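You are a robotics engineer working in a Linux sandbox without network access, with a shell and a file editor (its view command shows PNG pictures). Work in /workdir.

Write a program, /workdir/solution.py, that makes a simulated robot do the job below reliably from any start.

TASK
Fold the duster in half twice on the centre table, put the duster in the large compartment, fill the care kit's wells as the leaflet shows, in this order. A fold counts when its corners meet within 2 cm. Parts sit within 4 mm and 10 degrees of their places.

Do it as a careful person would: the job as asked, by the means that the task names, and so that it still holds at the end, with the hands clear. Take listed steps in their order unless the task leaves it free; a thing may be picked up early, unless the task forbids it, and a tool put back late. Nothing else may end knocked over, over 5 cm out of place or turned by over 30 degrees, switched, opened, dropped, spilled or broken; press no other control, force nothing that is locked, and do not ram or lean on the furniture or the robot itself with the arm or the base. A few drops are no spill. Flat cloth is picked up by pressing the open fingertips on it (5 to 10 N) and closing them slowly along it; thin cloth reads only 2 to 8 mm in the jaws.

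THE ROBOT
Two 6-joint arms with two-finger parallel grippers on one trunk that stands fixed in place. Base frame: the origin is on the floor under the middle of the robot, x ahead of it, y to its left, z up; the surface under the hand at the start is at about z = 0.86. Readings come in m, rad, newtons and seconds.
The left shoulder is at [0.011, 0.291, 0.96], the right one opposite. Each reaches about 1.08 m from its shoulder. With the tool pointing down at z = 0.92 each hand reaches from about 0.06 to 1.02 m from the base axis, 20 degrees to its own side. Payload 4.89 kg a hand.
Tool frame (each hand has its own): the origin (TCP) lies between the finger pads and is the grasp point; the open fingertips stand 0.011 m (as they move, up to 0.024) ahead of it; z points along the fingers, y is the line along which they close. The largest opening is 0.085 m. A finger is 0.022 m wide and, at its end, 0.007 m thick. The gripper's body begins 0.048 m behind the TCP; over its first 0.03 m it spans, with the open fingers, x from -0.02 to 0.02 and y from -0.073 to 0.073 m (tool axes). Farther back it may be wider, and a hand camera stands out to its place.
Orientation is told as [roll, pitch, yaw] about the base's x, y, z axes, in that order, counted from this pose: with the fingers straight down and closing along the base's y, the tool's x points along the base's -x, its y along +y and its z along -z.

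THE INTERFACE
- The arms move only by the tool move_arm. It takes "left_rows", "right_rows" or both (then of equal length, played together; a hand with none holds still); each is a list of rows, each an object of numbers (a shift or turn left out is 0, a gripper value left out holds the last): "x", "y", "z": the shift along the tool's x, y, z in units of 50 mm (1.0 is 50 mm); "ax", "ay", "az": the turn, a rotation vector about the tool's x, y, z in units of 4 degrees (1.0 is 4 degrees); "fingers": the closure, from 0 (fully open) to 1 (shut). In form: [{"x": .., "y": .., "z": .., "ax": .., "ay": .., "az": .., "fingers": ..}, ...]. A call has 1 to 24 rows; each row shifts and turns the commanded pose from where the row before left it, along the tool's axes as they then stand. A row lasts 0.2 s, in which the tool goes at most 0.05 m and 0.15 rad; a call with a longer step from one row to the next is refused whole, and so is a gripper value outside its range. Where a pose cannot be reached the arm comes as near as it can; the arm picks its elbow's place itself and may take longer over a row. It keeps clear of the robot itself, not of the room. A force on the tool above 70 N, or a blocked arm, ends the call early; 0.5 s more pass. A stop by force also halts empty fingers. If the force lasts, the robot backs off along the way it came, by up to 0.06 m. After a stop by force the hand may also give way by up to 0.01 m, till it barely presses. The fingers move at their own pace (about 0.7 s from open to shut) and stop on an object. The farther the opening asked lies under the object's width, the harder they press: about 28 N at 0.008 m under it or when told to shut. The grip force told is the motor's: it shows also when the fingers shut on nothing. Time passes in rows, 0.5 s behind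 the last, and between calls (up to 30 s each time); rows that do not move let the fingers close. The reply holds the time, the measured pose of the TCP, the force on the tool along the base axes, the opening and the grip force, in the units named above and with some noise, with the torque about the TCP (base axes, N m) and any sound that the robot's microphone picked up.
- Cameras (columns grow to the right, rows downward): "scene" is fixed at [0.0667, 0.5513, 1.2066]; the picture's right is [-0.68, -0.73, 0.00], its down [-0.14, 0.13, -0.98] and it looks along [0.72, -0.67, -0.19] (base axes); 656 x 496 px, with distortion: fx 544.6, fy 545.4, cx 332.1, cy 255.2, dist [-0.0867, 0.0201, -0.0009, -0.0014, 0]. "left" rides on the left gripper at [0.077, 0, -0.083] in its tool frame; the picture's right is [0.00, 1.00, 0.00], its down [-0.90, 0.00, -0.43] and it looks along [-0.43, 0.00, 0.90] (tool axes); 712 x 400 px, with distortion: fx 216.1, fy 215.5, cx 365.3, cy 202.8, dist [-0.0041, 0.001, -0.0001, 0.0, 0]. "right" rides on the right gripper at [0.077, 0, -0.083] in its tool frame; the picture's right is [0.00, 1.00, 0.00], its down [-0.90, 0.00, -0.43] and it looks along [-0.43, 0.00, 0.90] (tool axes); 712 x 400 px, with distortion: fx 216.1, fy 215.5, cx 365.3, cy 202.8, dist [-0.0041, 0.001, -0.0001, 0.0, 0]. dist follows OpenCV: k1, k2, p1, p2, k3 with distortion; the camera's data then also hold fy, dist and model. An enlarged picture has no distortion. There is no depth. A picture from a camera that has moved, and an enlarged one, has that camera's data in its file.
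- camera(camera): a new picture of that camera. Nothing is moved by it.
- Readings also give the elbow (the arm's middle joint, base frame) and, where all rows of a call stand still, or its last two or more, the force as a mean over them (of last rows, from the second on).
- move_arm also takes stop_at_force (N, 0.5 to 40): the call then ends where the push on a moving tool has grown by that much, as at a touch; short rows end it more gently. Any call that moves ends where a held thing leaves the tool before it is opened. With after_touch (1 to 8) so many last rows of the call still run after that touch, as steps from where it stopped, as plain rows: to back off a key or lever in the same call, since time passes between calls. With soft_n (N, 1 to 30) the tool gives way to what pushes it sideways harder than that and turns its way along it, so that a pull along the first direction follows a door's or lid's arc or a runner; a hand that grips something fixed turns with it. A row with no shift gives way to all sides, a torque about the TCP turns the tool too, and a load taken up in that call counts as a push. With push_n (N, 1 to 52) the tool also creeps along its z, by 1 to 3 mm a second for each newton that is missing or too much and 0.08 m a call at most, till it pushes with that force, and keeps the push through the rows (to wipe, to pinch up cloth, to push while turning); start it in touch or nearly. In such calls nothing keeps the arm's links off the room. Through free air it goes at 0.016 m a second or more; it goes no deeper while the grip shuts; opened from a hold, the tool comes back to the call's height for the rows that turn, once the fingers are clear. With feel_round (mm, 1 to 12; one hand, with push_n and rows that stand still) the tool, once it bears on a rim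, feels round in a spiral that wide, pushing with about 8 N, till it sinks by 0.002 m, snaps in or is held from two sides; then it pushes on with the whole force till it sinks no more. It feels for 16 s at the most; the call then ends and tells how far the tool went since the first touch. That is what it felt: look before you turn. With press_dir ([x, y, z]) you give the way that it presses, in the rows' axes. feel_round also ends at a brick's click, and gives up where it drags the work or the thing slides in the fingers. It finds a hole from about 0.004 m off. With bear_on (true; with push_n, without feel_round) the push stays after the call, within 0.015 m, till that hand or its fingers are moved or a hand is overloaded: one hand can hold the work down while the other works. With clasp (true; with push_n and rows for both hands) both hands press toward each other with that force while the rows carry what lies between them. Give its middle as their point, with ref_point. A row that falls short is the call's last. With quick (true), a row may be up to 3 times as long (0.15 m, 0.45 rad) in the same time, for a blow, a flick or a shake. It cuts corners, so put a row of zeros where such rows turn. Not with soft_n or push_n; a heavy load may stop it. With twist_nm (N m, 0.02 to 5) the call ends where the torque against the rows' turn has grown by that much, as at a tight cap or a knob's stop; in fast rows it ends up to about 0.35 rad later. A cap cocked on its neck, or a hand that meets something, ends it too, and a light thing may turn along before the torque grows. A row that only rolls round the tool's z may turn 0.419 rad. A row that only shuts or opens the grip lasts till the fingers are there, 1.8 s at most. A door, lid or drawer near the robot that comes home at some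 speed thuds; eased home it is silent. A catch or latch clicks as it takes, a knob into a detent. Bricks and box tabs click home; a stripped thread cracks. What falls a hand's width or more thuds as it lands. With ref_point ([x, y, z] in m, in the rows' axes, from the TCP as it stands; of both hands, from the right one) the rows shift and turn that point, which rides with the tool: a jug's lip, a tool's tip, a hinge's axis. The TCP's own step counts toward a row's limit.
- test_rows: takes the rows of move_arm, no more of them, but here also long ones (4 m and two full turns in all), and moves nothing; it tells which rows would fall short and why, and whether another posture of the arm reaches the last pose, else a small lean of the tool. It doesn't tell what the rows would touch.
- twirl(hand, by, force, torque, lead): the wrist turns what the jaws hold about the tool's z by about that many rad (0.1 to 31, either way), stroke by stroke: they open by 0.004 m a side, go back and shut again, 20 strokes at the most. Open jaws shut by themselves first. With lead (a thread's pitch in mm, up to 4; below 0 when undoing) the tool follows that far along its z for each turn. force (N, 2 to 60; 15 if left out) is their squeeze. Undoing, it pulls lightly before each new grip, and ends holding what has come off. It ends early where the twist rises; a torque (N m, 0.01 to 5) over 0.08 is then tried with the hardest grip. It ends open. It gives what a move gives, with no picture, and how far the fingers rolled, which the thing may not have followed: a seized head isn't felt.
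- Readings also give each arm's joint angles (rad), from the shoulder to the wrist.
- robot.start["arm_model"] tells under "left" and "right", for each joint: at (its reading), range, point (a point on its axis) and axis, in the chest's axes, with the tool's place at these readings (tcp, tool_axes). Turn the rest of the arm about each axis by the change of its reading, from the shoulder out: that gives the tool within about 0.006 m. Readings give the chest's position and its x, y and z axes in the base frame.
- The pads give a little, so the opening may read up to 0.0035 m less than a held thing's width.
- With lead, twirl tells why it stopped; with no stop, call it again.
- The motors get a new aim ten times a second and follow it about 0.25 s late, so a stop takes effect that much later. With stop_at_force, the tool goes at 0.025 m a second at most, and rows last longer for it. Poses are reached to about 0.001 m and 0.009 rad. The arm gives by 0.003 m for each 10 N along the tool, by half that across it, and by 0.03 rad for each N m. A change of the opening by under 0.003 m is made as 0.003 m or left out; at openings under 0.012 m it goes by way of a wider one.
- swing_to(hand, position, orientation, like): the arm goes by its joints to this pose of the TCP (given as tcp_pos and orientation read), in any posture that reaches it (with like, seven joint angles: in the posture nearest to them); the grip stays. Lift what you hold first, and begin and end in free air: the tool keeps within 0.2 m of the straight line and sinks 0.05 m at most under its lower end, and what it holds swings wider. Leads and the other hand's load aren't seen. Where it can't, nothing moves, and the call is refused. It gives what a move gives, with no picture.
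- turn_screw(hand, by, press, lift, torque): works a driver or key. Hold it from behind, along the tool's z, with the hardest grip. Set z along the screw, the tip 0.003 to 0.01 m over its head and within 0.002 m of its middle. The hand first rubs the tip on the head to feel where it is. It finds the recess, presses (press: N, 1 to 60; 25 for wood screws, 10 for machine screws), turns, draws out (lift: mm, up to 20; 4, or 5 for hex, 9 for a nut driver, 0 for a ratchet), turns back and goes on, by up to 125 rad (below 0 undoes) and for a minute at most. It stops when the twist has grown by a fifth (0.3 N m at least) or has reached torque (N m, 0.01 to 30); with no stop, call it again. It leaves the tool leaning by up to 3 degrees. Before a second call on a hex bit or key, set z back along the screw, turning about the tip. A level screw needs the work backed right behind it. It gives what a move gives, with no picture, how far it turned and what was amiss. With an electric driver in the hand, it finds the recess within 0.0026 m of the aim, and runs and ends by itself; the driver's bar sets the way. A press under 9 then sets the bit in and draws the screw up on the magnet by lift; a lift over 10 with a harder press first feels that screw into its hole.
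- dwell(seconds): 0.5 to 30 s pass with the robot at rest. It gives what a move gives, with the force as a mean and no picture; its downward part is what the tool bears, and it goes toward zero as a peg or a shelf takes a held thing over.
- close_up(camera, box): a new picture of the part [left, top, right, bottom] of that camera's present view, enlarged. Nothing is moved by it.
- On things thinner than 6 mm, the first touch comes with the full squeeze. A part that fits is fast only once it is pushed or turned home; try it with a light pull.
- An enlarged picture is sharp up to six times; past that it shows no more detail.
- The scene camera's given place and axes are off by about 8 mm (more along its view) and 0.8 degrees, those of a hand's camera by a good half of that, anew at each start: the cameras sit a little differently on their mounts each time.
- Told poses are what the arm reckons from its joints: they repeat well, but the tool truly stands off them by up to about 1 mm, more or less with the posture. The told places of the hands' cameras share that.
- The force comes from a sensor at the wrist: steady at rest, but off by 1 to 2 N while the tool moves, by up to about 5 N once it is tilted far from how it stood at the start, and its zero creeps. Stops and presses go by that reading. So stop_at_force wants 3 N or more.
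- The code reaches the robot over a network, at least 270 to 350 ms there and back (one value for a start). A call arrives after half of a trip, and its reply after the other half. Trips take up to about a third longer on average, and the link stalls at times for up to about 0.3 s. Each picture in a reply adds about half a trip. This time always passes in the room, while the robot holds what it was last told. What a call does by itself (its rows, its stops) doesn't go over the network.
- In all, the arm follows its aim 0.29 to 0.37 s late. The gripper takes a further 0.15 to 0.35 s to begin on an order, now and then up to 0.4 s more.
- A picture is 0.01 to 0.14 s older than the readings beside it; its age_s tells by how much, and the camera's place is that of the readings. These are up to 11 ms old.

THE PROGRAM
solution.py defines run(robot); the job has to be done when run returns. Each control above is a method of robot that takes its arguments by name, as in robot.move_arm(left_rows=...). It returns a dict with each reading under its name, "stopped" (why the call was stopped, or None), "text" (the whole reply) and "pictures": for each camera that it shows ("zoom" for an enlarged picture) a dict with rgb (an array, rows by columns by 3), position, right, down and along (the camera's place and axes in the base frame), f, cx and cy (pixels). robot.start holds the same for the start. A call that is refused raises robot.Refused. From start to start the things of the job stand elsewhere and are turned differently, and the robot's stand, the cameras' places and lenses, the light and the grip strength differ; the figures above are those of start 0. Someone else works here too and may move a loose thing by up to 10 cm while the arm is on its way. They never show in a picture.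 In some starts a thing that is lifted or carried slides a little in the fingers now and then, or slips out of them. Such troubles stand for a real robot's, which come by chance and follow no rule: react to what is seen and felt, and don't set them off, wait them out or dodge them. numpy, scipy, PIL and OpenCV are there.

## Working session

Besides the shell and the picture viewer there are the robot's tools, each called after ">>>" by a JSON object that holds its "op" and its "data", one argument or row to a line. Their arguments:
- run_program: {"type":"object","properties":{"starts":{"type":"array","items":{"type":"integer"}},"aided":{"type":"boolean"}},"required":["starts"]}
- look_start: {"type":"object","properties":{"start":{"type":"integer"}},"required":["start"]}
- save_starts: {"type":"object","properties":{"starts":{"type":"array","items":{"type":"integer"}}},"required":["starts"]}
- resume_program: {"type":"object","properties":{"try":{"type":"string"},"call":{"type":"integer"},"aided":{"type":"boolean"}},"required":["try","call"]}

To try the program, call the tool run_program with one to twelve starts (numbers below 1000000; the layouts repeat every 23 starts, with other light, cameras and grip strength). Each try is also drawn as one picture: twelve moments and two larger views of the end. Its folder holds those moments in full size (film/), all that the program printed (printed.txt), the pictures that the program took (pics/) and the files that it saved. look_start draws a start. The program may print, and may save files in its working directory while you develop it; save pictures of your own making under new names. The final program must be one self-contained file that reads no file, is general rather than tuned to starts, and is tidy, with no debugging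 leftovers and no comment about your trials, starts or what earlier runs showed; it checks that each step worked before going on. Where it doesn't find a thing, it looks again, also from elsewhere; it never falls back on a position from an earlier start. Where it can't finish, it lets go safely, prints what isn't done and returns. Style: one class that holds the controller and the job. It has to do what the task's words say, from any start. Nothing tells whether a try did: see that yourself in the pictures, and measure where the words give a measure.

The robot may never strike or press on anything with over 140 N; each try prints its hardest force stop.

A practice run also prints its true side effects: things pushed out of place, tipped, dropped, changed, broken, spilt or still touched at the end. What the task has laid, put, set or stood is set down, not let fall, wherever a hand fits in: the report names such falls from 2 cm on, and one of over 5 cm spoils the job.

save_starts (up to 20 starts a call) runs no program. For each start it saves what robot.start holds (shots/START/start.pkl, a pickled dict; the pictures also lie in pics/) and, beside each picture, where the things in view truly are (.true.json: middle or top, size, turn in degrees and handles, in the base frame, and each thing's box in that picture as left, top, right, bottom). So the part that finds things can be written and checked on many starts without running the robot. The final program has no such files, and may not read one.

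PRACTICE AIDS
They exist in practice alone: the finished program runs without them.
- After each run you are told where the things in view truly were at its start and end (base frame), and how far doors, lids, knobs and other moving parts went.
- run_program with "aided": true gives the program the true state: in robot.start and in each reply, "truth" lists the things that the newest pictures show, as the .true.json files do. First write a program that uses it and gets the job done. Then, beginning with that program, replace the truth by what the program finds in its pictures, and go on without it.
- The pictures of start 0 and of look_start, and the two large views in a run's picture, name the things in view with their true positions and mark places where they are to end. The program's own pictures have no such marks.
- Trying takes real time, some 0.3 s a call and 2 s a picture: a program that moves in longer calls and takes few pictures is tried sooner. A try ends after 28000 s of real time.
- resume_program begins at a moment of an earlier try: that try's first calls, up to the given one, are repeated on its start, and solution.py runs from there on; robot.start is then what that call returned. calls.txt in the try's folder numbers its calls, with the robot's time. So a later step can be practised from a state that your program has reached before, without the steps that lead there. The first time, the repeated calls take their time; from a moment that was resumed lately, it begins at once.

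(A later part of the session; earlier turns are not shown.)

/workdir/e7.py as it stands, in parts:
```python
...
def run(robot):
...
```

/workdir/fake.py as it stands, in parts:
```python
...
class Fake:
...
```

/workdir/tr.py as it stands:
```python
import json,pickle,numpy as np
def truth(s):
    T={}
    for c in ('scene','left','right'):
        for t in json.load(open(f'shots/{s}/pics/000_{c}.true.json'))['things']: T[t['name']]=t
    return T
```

```bash
cd /workdir; ls; cat mk.sh; cat src/00_head.py src/10_util.py
```

```text
base.py
e1.py
e2.py
e3.py
e4.py
e5.py
e6.py
e7.py
fake.py
mk.sh
mont.py
pics
pl.py
runs
shots
solution.py
src
start0
tmp
tr.py
v
#!/bin/bash
cat "$@" > /workdir/solution.py
"""Fold the duster twice, stow it in the care kit and fill the kit's wells."""
import itertools

import cv2
import numpy as np
from scipy import ndimage
from scipy.optimize import least_squares
from scipy.spatial.transform import Rotation

HANDS = ("right", "left")
UP = np.array([0.0, 0.0, 1.0])
TOOL_DOWN = np.diag([-1.0, 1.0, -1.0])
TABLE = 0.86

# Arms and grippers (m).
SIDE = {"right": 1.0, "left": -1.0}
SHOULDER = {"right": np.array([0.06, -0.42, 0.96]), "left": np.array([0.06, 0.42, 0.96])}
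UPPER_ARM, FOREARM, WRIST_ASIDE, WRIST_LINK, WRIST_TO_TCP = 0.425, 0.392, 0.134, 0.1, 0.242
STRETCH = 0.803
FULL_OPENING = 0.085
TIP = 0.024
CAMERA_MOUNT = np.array([0.077, 0.0, -0.083])
CLEAR_SIGHT = np.array([-0.15, 0.0, 0.989])


class Trouble(Exception):
    """A step did not work out."""


def vec(*numbers):
    return np.array(numbers, float)


def unit(v):
    return v / np.maximum(np.linalg.norm(v, axis=-1, keepdims=True), 1e-12)


def heading(angle):
    return vec(np.cos(angle), np.sin(angle), 0.0)


def at_height(point, z):
    return vec(point[0], point[1], z)


def turn(rotation_vector):
    return Rotation.from_rotvec(rotation_vector).as_matrix()


def tool_axes(pointing, closing):
    """The tool's axes, as columns, for a pointing and a closing direction."""
    z = unit(pointing)
    y = unit(closing - np.sum(closing * z, -1, keepdims=True) * z)
    return np.stack([np.cross(y, z), y, z], -1)


def tip_ahead(opening):
    """How far the fingertips stand ahead of the TCP."""
    return np.interp(opening, [0.0, 0.021, 0.042, 0.064, 0.085], [0.024, 0.0235, 0.0215, 0.0175, 0.011])


def project(view, points):
    """Pixels at which a view shows points of the base frame."""
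    local = (points - view["position"]) @ view["axes"]
    depth = np.maximum(local[..., 2], 1e-3)
    x, y = local[..., 0] / depth, local[..., 1] / depth
    k1, k2, p1, p2, k3 = view["dist"]
    r2 = np.minimum(x * x + y * y, 5.0)
    gain = 1 + r2 * (k1 + r2 * (k2 + r2 * k3))
    u = x * gain + 2 * p1 * x * y + p2 * (r2 + 2 * x * x)
    v = y * gain + 2 * p2 * x * y + p1 * (r2 + 2 * y * y)
    return np.stack([u, v], -1) * view["focal"] + view["centre"]


def sample(image, pixels):
    """Bilinear values of an image at a two-dimensional array of pixels."""
    pixels = np.clip(pixels, -10, 4000).astype(np.float32)
    return cv2.remap(image, pixels, None, cv2.INTER_LINEAR, borderMode=cv2.BORDER_CONSTANT)
```

```bash
cd /workdir; cat src/20_motion.py src/dbg.py e7.py fake.py
```

```text
class CareKitJob:
    """The controller and the job."""

    def __init__(self, robot):
        self.robot = robot
        self.state = dict(robot.start)
        self.aim = {hand: self.pose(hand) for hand in HANDS}
        self.mount = {hand: np.zeros(6) for hand in HANDS}
        self.fixtures = {"table": (vec(1.0, 0.0, TABLE - 0.5), np.eye(3), vec(0.6, 2.0, 0.5))}
        self.parts = {}
        self.load = {hand: None for hand in HANDS}

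    # ---- readings and plain motion ----

    def call(self, control, **arguments):
        reply = getattr(self.robot, control)(**arguments)
        self.state.update(reply)
        return reply

    def pose(self, hand):
        axes = Rotation.from_euler("xyz", self.state[hand + "_orientation"]).as_matrix() @ TOOL_DOWN
        return vec(*self.state[hand + "_tcp_pos"]), axes

    def width(self, hand):
        return self.state[hand + "_grip_width"]

    def play(self, paths, opening=None, **options):
        """Runs paths of equal length (hand: positions, axes); returns why they stopped, if they did."""
        rows = {}
        for hand, (points, axes) in paths.items():
            before = np.concatenate([[self.aim[hand][1]], axes[:-1]])
            steps = np.diff(points, axis=0, prepend=[self.aim[hand][0]])
            shifts = np.einsum("nij,ni->nj", before, steps) / 0.05
            turns = Rotation.from_matrix(before.transpose(0, 2, 1) @ axes).as_rotvec(degrees=True) / 4
            rows[hand] = [dict(zip(("x", "y", "z", "ax", "ay", "az"), map(float, row)))
                          for row in np.hstack([shifts, turns])]
            if opening is not None:
                for row, value in zip(rows[hand], np.broadcast_to(opening, len(points))):
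                    row["fingers"] = float(np.clip(1 - value / FULL_OPENING, 0, 1))
        stop = None
        for first in range(0, len(points), 24):
            reply = self.call("move_arm", **{hand + "_rows": rows[hand][first:first + 24] for hand in rows}, **options)
            stop = reply["stopped"] or ("out of reach" if "out of reach" in reply["text"] else None)
            if stop:
                break
        for hand, (points, axes) in paths.items():
            measured = self.pose(hand)
            strayed = np.linalg.norm(measured[0] - points[-1]) > 0.0025 or np.abs(measured[1] - axes[-1]).max() > 0.03
            self.aim[hand] = measured if stop or strayed else (points[-1], axes[-1])
        return stop

    def trace(self, ways, step=0.045, swing=0.13):
        """Row poses from the present aims through waypoints (each hand: pose), clear of the wrist's end stops."""
        now = {hand: self.aim[hand] for hand in ways[0]}
        pieces = {hand: [] for hand in now}
        for way in ways:
            ends, count = {}, 1
            for hand, (point, axes) in way.items():
                both = np.array([now[hand][0], point]), np.array([now[hand][1], axes])
                roll = self.skeleton(hand, *both)["roll"]
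                ends[hand] = both[0], both[1][:, :, 2], roll
                angle = max(Rotation.from_matrix(both[1][0].T @ axes).magnitude(), abs(roll[1] - roll[0]))
                count = max(count, int(np.ceil(max(np.linalg.norm(point - both[0][0]) / step, angle / swing) - 1e-6)))
            while True:
                share = np.linspace(0, 1, count + 1)[:, None]
                piece = {hand: self.rolled(hand, *(e[0] + share * (e[1] - e[0]) for e in ends[hand])) for hand in way}
                fastest = max(Rotation.from_matrix(axes[:-1].transpose(0, 2, 1) @ axes[1:]).magnitude().max()
                              for _, axes in piece.values())
                if fastest < 0.147 or count > 200:
                    break
                count += 1
            for hand, (points, axes) in piece.items():
                pieces[hand].append((points[1:], axes[1:]))
            now = way
        return {hand: tuple(np.concatenate(column) for column in zip(*pieces[hand])) for hand in pieces}

    def move(self, ways, step=0.045, opening=None, **options):
        return self.play(self.trace(ways, step), opening, **options)

    def shift(self, hands, by, **options):
        return self.move([{hand: (self.aim[hand][0] + by, self.aim[hand][1]) for hand in hands}], **options)

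    def stay(self, hands, rows, opening=None, **options):
        return self.play({hand: tuple(np.repeat([a], rows, 0) for a in self.aim[hand]) for hand in hands},
                         opening, **options)

    # ---- arm model and clearances ----

    @staticmethod
    def skeleton(hand, points, axes):
        """The arm's joints, its stretch and the wrist's roll for arrays of tool poses."""
        pointing = axes[..., 2]
        wrist = points - WRIST_TO_TCP * pointing
        out = wrist - SHOULDER[hand]
        aside = np.arcsin(WRIST_ASIDE / np.maximum(np.hypot(out[:, 0], out[:, 1]), 0.2))
        azimuth = np.arctan2(out[:, 1], out[:, 0]) - SIDE[hand] * aside
        ahead = np.stack([np.cos(azimuth), np.sin(azimuth), 0 * azimuth], -1)
        across = np.cross(UP, ahead)
        link = unit(np.cross(pointing, across))
        knuckle = wrist - WRIST_LINK * link
        root = knuckle - SIDE[hand] * WRIST_ASIDE * across
        span = root - SHOULDER[hand]
        stretch = np.linalg.norm(span, axis=-1)
        along = (stretch ** 2 + UPPER_ARM ** 2 - FOREARM ** 2) / (2 * stretch)
        rise = np.sqrt(np.maximum(UPPER_ARM ** 2 - along ** 2, 0))
        elbow = SHOULDER[hand] + along[:, None] * unit(span) + rise[:, None] * np.cross(unit(span), across)
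        side = np.cross(pointing, link)
        roll = np.arctan2(-np.sum(axes[..., 0] * side, -1), -np.sum(axes[..., 0] * link, -1))
        return {"wrist": wrist, "link": link, "side": side, "knuckle": knuckle, "root": root, "elbow": elbow,
                "stretch": stretch, "roll": roll, "skew": np.abs(np.sum(pointing * across, -1))}

    def rolled(self, hand, points, pointing, roll):
        """Tool poses from positions, pointing directions and the wrist's roll."""
        pointing = unit(pointing)
        arm = self.skeleton(hand, points, np.stack([pointing] * 3, -1))
        x = -np.cos(roll) * arm["link"] - np.sin(roll) * arm["side"]
        return points, np.stack([x, np.cross(pointing, x), pointing], -1)

    def reachable(self, hand, points, axes, stretch=STRETCH):
        arm = self.skeleton(hand, points, axes)
        return ((arm["stretch"] < stretch) & (arm["stretch"] > 0.2) & (np.abs(arm["roll"]) < 2.95)
                & (arm["skew"] < 0.9) & (arm["link"][:, 2] > -0.9))

    @staticmethod
    def finger_balls(opening):
        """Balls (x, y, z, radius in the tool frame) that outline the two fingers' ends."""
        half, tip = opening / 2, tip_ahead(opening)
        outline = [(0.0, 0.0), (0.007, 0.0), (0.0125, 0.007), (0.0125, 0.022), (0.0125, 0.036), (0.0, 0.012), (0.0, 0.025)]
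        return np.array([(x, s * (half + y), tip - back, 0.0)
                         for s in (-1, 1) for y, back in outline for x in (-0.011, 0.0, 0.011)])

    @staticmethod
    def hand_balls(opening):
        """Balls that outline the linkage, the gripper's body and the camera."""
        half, tip = opening / 2, tip_ahead(opening)
        bend = 0.05 + 0.08 * opening
        links = [(x, s * y, z, 0.011) for s in (-1, 1) for x in (-0.008, 0.008) for y, z in (
            (half + 0.004, tip - 0.046), (half + 0.022, tip - 0.051), ((half + 0.022 + bend) / 2, tip - 0.07),
            (bend + 0.002, tip - 0.09))]
        body = [(0, -0.012, -0.066, 0.02), (0, 0.012, -0.066, 0.02), (0, -0.024, -0.087, 0.02), (0, 0.024, -0.087, 0.02),
                (-0.04, 0, -0.096, 0.021), (0.081, -0.008, -0.099, 0.022), (0.081, 0.008, -0.099, 0.022),
                (0.055, 0, -0.113, 0.012)]
        return np.array(links + body + [(0, 0, z, 0.043) for z in np.arange(-0.118, -0.28, -0.035)])

    def balls(self, hand, points, axes, opening, fingers=True):
        """Centres (pose, ball, 3) and radii of the balls that cover hand, load, wrist and forearm."""
        local = [self.hand_balls(opening)]
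        if fingers:
            local.append(self.finger_balls(opening))
            if self.load[hand] is not None:
                local.append(self.load[hand])
        local = np.vstack(local)
        arm = self.skeleton(hand, points, axes)
        bones = [(arm["wrist"], arm["knuckle"], (-0.2, 0.35, 0.7, 1.0)), (arm["knuckle"], arm["root"], (0.33, 0.66, 1.0, 1.2)),
                 (arm["root"], arm["elbow"], np.arange(0.12, 1.0, 0.12))]
        joints = np.stack([a + share * (b - a) for a, b, shares in bones for share in shares], 1)
        centres = np.concatenate([points[:, None] + local[:, :3] @ axes.transpose(0, 2, 1), joints], 1)
        return centres, np.concatenate([local[:, 3], np.full(joints.shape[1], 0.046)])

    def distance(self, points, skip=()):
        """Signed distance of points from the known fixtures and parts."""
        nearest = np.full(points.shape[:-1], np.inf)
        for name, (centre, axes, half) in self.fixtures.items():
            if name not in skip:
                beyond = np.abs((points - centre) @ axes) - half
                nearest = np.minimum(nearest, np.linalg.norm(np.maximum(beyond, 0), axis=-1) + np.minimum(beyond.max(-1), 0))
        for name, part in self.parts.items():
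            if name not in skip:
                nearest = np.minimum(nearest, self.part_distance(name, part, points))
        return nearest

    def part_distance(self, name, part, points):
        along = (points - part["foot"]) @ part["axis"]
        radial = np.sqrt(np.maximum(np.sum((points - part["foot"]) ** 2, -1) - along ** 2, 0))
        nearest = np.inf
        for radius, low, high in PARTS[name]["shape"]:
            a, b = radial - radius, np.maximum(low - along, along - high)
            nearest = np.minimum(nearest, np.hypot(np.maximum(a, 0), np.maximum(b, 0)) + np.minimum(np.maximum(a, b), 0))
        return nearest

    def clearance(self, hand, points, axes, opening, skip=(), fingers=True):
        centres, radii = self.balls(hand, points, axes, opening, fingers)
        return (self.distance(centres, skip) - radii).min(-1)

    def arms_apart(self, right, left, opening=0.04):
        """The gap between the two arms for pairs of poses."""
        (a, ra), (b, rb) = (self.balls(hand, *poses, opening, fingers=False) for hand, poses in zip(HANDS, (right, left)))
        squares = np.sum(a * a, -1)[:, :, None] + np.sum(b * b, -1)[:, None] - 2 * a @ b.transpose(0, 2, 1)
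        return (np.sqrt(np.maximum(squares, 0)) - ra[:, None] - rb).min((1, 2))

    def apart_from_other(self, hand, points, axes):
        poses = {other: tuple(a[None] for a in self.aim[other]) for other in HANDS}
        poses[hand] = points, axes
        return self.arms_apart(poses["right"], poses["left"], FULL_OPENING)

    # ---- planned motion ----

    @staticmethod
    def leanings(axes, most=1.0):
        """The given tool axes leant in all directions, least lean first, and the angles of lean."""
        vectors = np.array([np.zeros(3)] + [angle * heading(direction) for angle in np.arange(0.1, most + 0.01, 0.1)
                                            for direction in np.arange(12) * np.pi / 6])
        return turn(vectors) @ axes, np.linalg.norm(vectors, axis=1)

    def within_reach(self, hand, point, axes):
        """The pose at a point with the least lean from the given axes that the arm reaches."""
        leant, _ = self.leanings(axes)
        good = self.reachable(hand, np.broadcast_to(point, (len(leant), 3)), leant, STRETCH - 0.004)
        return point, leant[np.argmax(good)]

    def travel(self, goals, opening=None, skip=(), margin=0.012, step=0.045):
        """Takes one or both hands to poses on the lowest way that is clear of everything."""
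        size = {hand: max(self.width(hand), opening or 0.0) for hand in goals}
        best = None
        for height, back in [(0, 0)] + list(itertools.product((0.96, 1.0, 1.04, 1.08, 1.13, 1.19), (0.0, 0.1))):
            def over(hand, pose):
                home = unit(at_height(SHOULDER[hand] - pose[0], 0))
                return self.within_reach(hand, at_height(pose[0] + back * home, max(pose[0][2], height)), pose[1])
            ways = [{hand: over(hand, poses[hand]) for hand in goals} for poses in (self.aim, goals)] if height else []
            fine = self.trace(ways + [goals], 0.012, 0.06)
            score = np.inf
            for hand, path in fine.items():
                gaps = self.clearance(hand, *path, size[hand], skip)
                travelled = np.cumsum(np.linalg.norm(np.diff(path[0], axis=0, prepend=path[0][:1]), axis=1))
                wanted = np.minimum(gaps[0] + 0.1 * travelled, gaps[-1] + 0.1 * (travelled[-1] - travelled)) - 0.002
                score = min(score, (gaps - np.minimum(wanted, margin)).min())
                if not self.reachable(hand, *path, STRETCH + 0.01).all():
                    score = min(score, -0.05)
            apart = (self.arms_apart(fine["right"], fine["left"]) if len(goals) == 2
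                     else self.apart_from_other(hand, *fine[hand]))
            score = min(score, apart.min() - min(0.01, apart[0], apart[-1]))
            if best is None or score > best[0]:
                best = score, ways
            if score >= 0:
                break
        if best[0] < 0.004 - margin:
            raise Trouble("no clear way for the arm")
        stop = self.move(best[1] + [goals], step, opening)
        if stop:
            raise Trouble("the arm was stopped: " + stop)

    def rest_pose(self, hand):
        return vec(0.45, -SIDE[hand] * 0.36, 1.17), TOOL_DOWN

    def rest(self, *hands):
        away = {hand: self.rest_pose(hand) for hand in hands
                if np.linalg.norm(self.aim[hand][0] - self.rest_pose(hand)[0]) > 0.02}
        if away:
            self.travel(away)

    # ---- cameras ----

    def view_of(self, hand, picture):
        told = np.column_stack([picture["right"], picture["down"], picture["along"]])
        view = {"hand": hand, "rgb": picture["rgb"], "told": (vec(*picture["position"]), told),
                "focal": vec(picture["f"], picture.get("fy", picture["f"])), "centre": vec(picture["cx"], picture["cy"]),
                "dist": picture.get("dist", np.zeros(5)), "tool": self.pose(hand), "opening": self.width(hand)}
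        return self.mounted(view, self.mount[hand])

    @staticmethod
    def mounted(view, mount):
        """A view whose told camera pose is corrected by a shift and a turn in the camera's own axes."""
        position, axes = view["told"]
        return {**view, "position": position + axes @ mount[:3], "axes": axes @ turn(mount[3:])}

    def picture(self, hand):
        return self.view_of(hand, self.call("camera", camera=hand)["pictures"][hand])

    def close_up(self, hand, points):
        """An enlarged view of the space that the given points span."""
        lens = self.robot.start["pictures"][hand]
        point, axes = self.pose(hand)
        optics = vec(0, 1, 0), vec(-0.903, 0, -0.43), vec(-0.43, 0, 0.903)
        now = {**lens, "position": point + axes @ CAMERA_MOUNT, **dict(zip(("right", "down", "along"), (axes @ a for a in optics)))}
        pixels = project(self.view_of(hand, now), np.reshape(points, (-1, 3)))
        size = vec(*lens["rgb"].shape[1::-1])
        half = np.minimum(np.maximum(np.ptp(pixels, axis=0) / 2, size / 12), size / 2)
        middle = np.clip((pixels.min(0) + pixels.max(0)) / 2, half, size - half)
        box = [int(round(edge)) for edge in (*(middle - half), *(middle + half))]
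        return self.view_of(hand, self.call("close_up", camera=hand, box=box)["pictures"]["zoom"])

    def viewpoint(self, hand, target, distance, axes=TOOL_DOWN):
        """A free pose, leant as little as can be from the given axes, that has the target in clear sight."""
        leant, _ = self.leanings(axes)
        for further in (0.0, 0.04, 0.08, 0.14):
            points = target - leant @ ((distance + further) * CLEAR_SIGHT + CAMERA_MOUNT)
            good = self.reachable(hand, points, leant, STRETCH - 0.005)
            good &= self.clearance(hand, points, leant, FULL_OPENING) > 0.02
            good &= self.apart_from_other(hand, points, leant) > 0.02
            if good.any():
                return points[np.argmax(good)], leant[np.argmax(good)]
        raise Trouble("no place to look from")

    def look(self, hand, target, distance, extent, axes=TOOL_DOWN):
        """Brings a camera to bear on a box (half sizes: extent) around the target and returns the view."""
        self.travel({hand: self.viewpoint(hand, target, distance, axes)}, FULL_OPENING)
        self.call("dwell", seconds=0.5)
        return self.close_up(hand, target + extent * np.array(list(itertools.product((-1, 1), repeat=3))))


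import pickle, time
_log = open('log.txt', 'w')
def log(*a):
    _log.write(' '.join(str(np.round(x, 4).tolist()) if isinstance(x, (np.ndarray, np.floating, float)) else str(x) for x in a) + '\n'); _log.flush()
def thing(s, name):
    for t in s.state.get('truth', []):
        if t['name'] == name: s.__dict__.setdefault('_seen', {})[name] = t
    return s.__dict__.get('_seen', {}).get(name)
PARTS={n:{'shape':[(d/2000,0,h/1000)]} for n,d,h in(('polish bottle',34,100),('fret oil bottle',26,82),('dusting brush',24,72),('guitar slide',24,58),('bridge pin tube',22,50),('lube stick',18,46),('pick tin',36,34),('wax pot',30,36))}
def run(robot):
    s=CareKitJob(robot);out={};t0=time.time()
    c=vec(*thing(s,'large compartment')['top']);T={n:thing(s,n) for n in PARTS}
    s.fixtures['disp']=(c+vec(0.05,0.82,0.1),np.eye(3),vec(0.08,0.19,0.12))
    s.fixtures['parts']=(c+vec(-0.14,-0.05,0.03),np.eye(3),vec(0.1,0.35,0.07))
    s.rest('left')
    out['first']=s.look('right',vec(0.76,-0.2,TABLE),0.45,vec(0.25,0.5,0))
    for k,dy in enumerate((-0.24,-0.03,0.18)):
        out['sv%d'%k]=s.look('right',at_height(c,0.89)+vec(-0.14,dy,0),0.31,vec(0.12,0.19,0.0))
    w=c+vec(0,-0.161,0.018)
    for k,(yaw,p,r) in enumerate(((0,0.15,0),(1.3,0,0.3),(-1.3,0,-0.3),(0,-0.35,0),(0.6,0.35,-0.25))):
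        out['cal%d'%k]=s.look('right',w,0.25,vec(0.11,0.07,0),Rotation.from_euler('xyz',[r,p,0]).as_matrix()@turn(yaw*UP)@TOOL_DOWN)
    def fingers(h):
        for k,o in enumerate((0.085,0.03)):
            s.stay([h],4,o);p,R=s.pose(h);out[h+'f%d'%k]=s.close_up(h,p+np.array([[x,y,z] for x in(-0.016,0.018) for y in(-o/2-0.016,o/2+0.016) for z in(-0.02,0.026)])@R.T)
    fingers('right')
    for n in PARTS:
        t=T[n] or thing(s,n)
        if t is None:continue
        out[n]=s.look('right',vec(*t['centre']),0.2,vec(0.06,0.06,0.03))
        if t['tilt']>10:
            a=heading(np.radians(t['yaw']+90))
            for k,sg in enumerate((1,-1)):
                try:out[n+str(k)]=s.look('right',vec(*t['centre']),0.2,vec(0.05,0.05,0.02),turn(0.55*sg*np.cross(UP,a))@TOOL_DOWN)
                except Trouble as e:log(n,k,e)
    s.rest('right')
    out['zone']=s.look('left',at_height(c,TABLE)+vec(0,0.45,0),0.45,vec(0.24,0.4,0));fingers('left')
    out['leaflet']=s.look('left',c+vec(0.385,0.233,0.12),0.4,vec(0.05,0.18,0.14),turn(vec(0,-0.8,0))@TOOL_DOWN)
    out['T']={n:T[n] or thing(s,n) for n in PARTS};out['c']=c;out['truth']=s.state['truth']
    pickle.dump(out,open('out.pkl','wb'));log('time',time.time()-t0)
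# kinematic stand-in for the robot: catches coding errors before a real try
import pickle,numpy as np,json
from scipy.spatial.transform import Rotation as Rot
from tr import truth
D=np.diag([-1.,1,-1])
class Fake:
    class Refused(Exception):pass
    def __init__(s,k):
        s.start=pickle.load(open(f'/workdir/shots/{k}/start.pkl','rb'));s.start['truth']=list(truth(k).values());s.st={a:b for a,b in s.start.items() if a!='pictures'};s.n=0
    def move_arm(s,**kw):
        for h in('left','right'):
            rows=kw.get(h+'_rows',[]);assert len(rows)<=24;s.n+=len(rows)
            p=np.array(s.st[h+'_tcp_pos']);R=Rot.from_euler('xyz',s.st[h+'_orientation']).as_matrix()@D
            for r in rows:
                d=np.array([r[k] for k in'xyz'])*0.05;a=np.radians([4*r['a'+k] for k in'xyz']);q=3 if kw.get('quick') else 1
                assert np.linalg.norm(d)<=0.05*q and np.linalg.norm(a)<=0.15*q,(d,a)
                p=p+R@d;R=R@Rot.from_rotvec(a).as_matrix()
                if 'fingers' in r:s.st[h+'_grip_width']=max(0.002,0.085*(1-r['fingers']))
            s.st[h+'_tcp_pos']=p.tolist();s.st[h+'_orientation']=Rot.from_matrix(R@D).as_euler('xyz').tolist()
        return dict(s.st)
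    def dwell(s,**k):return dict(s.st)
    def camera(s,camera):return {'pictures':{camera:s.start['pictures'][camera]},'text':'','stopped':None}
    def close_up(s,camera,box):return {'pictures':{'zoom':s.start['pictures'][camera]},'text':'','stopped':None}
```

```bash
cd /workdir/tmp; for k in 0 1 14 9 22; do PYTHONPATH=..:$PYTHONPATH python3 -c "import solution,fake; solution.run(fake.Fake($k))" 2>&1 | tail -5; cat log.txt; done
```

```text
                                                                                          ~~~~~^^^
  File "/workdir/tr.py", line 5, in truth
    for t in json.load(open(f'shots/{s}/pics/000_{c}.true.json'))['things']: T[t['name']]=t
                       ~~~~^^^^^^^^^^^^^^^^^^^^^^^^^^^^^^^^^^^^^
FileNotFoundError: [Errno 2] No such file or directory: 'shots/0/pics/000_scene.true.json'
                                                                                          ~~~~~^^^
  File "/workdir/tr.py", line 5, in truth
    for t in json.load(open(f'shots/{s}/pics/000_{c}.true.json'))['things']: T[t['name']]=t
                       ~~~~^^^^^^^^^^^^^^^^^^^^^^^^^^^^^^^^^^^^^
FileNotFoundError: [Errno 2] No such file or directory: 'shots/1/pics/000_scene.true.json'
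                                                                                          ~~~~~^^^
  File "/workdir/tr.py", line 5, in truth
    for t in json.load(open(f'shots/{s}/pics/000_{c}.true.json'))['things']: T[t['name']]=t
                       ~~~~^^^^^^^^^^^^^^^^^^^^^^^^^^^^^^^^^^^^^
FileNotFoundError: [Errno 2] No such file or directory: 'shots/14/pics/000_scene.true.json'
                                                                                          ~~~~~^^^
  File "/workdir/tr.py", line 5, in truth
    for t in json.load(open(f'shots/{s}/pics/000_{c}.true.json'))['things']: T[t['name']]=t
                       ~~~~^^^^^^^^^^^^^^^^^^^^^^^^^^^^^^^^^^^^^
FileNotFoundError: [Errno 2] No such file or directory: 'shots/9/pics/000_scene.true.json'
                                                                                          ~~~~~^^^
  File "/workdir/tr.py", line 5, in truth
    for t in json.load(open(f'shots/{s}/pics/000_{c}.true.json'))['things']: T[t['name']]=t
                       ~~~~^^^^^^^^^^^^^^^^^^^^^^^^^^^^^^^^^^^^^
FileNotFoundError: [Errno 2] No such file or directory: 'shots/22/pics/000_scene.true.json'
```

```bash
cd /workdir; sed -i "s#f'shots/#f'/workdir/shots/#" tr.py; cd tmp; for k in 0 1 14 9 22 2 5 6 8 13 15 20; do echo "== $k"; PYTHONPATH=..:$PYTHONPATH python3 -c "import solution,fake; solution.run(fake.Fake($k))" 2>&1 | tail -5; cat log.txt; done
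```

```text
== 0
time 0.2441
== 1
time 0.3466
== 14
time 0.3033
== 9
time 0.3349
== 22
time 0.3434
== 2
time 0.3269
== 5
time 0.2586
== 6
time 0.3506
== 8
time 0.2606
== 13
time 0.3116
== 15
time 0.2308
== 20
time 0.2784
```

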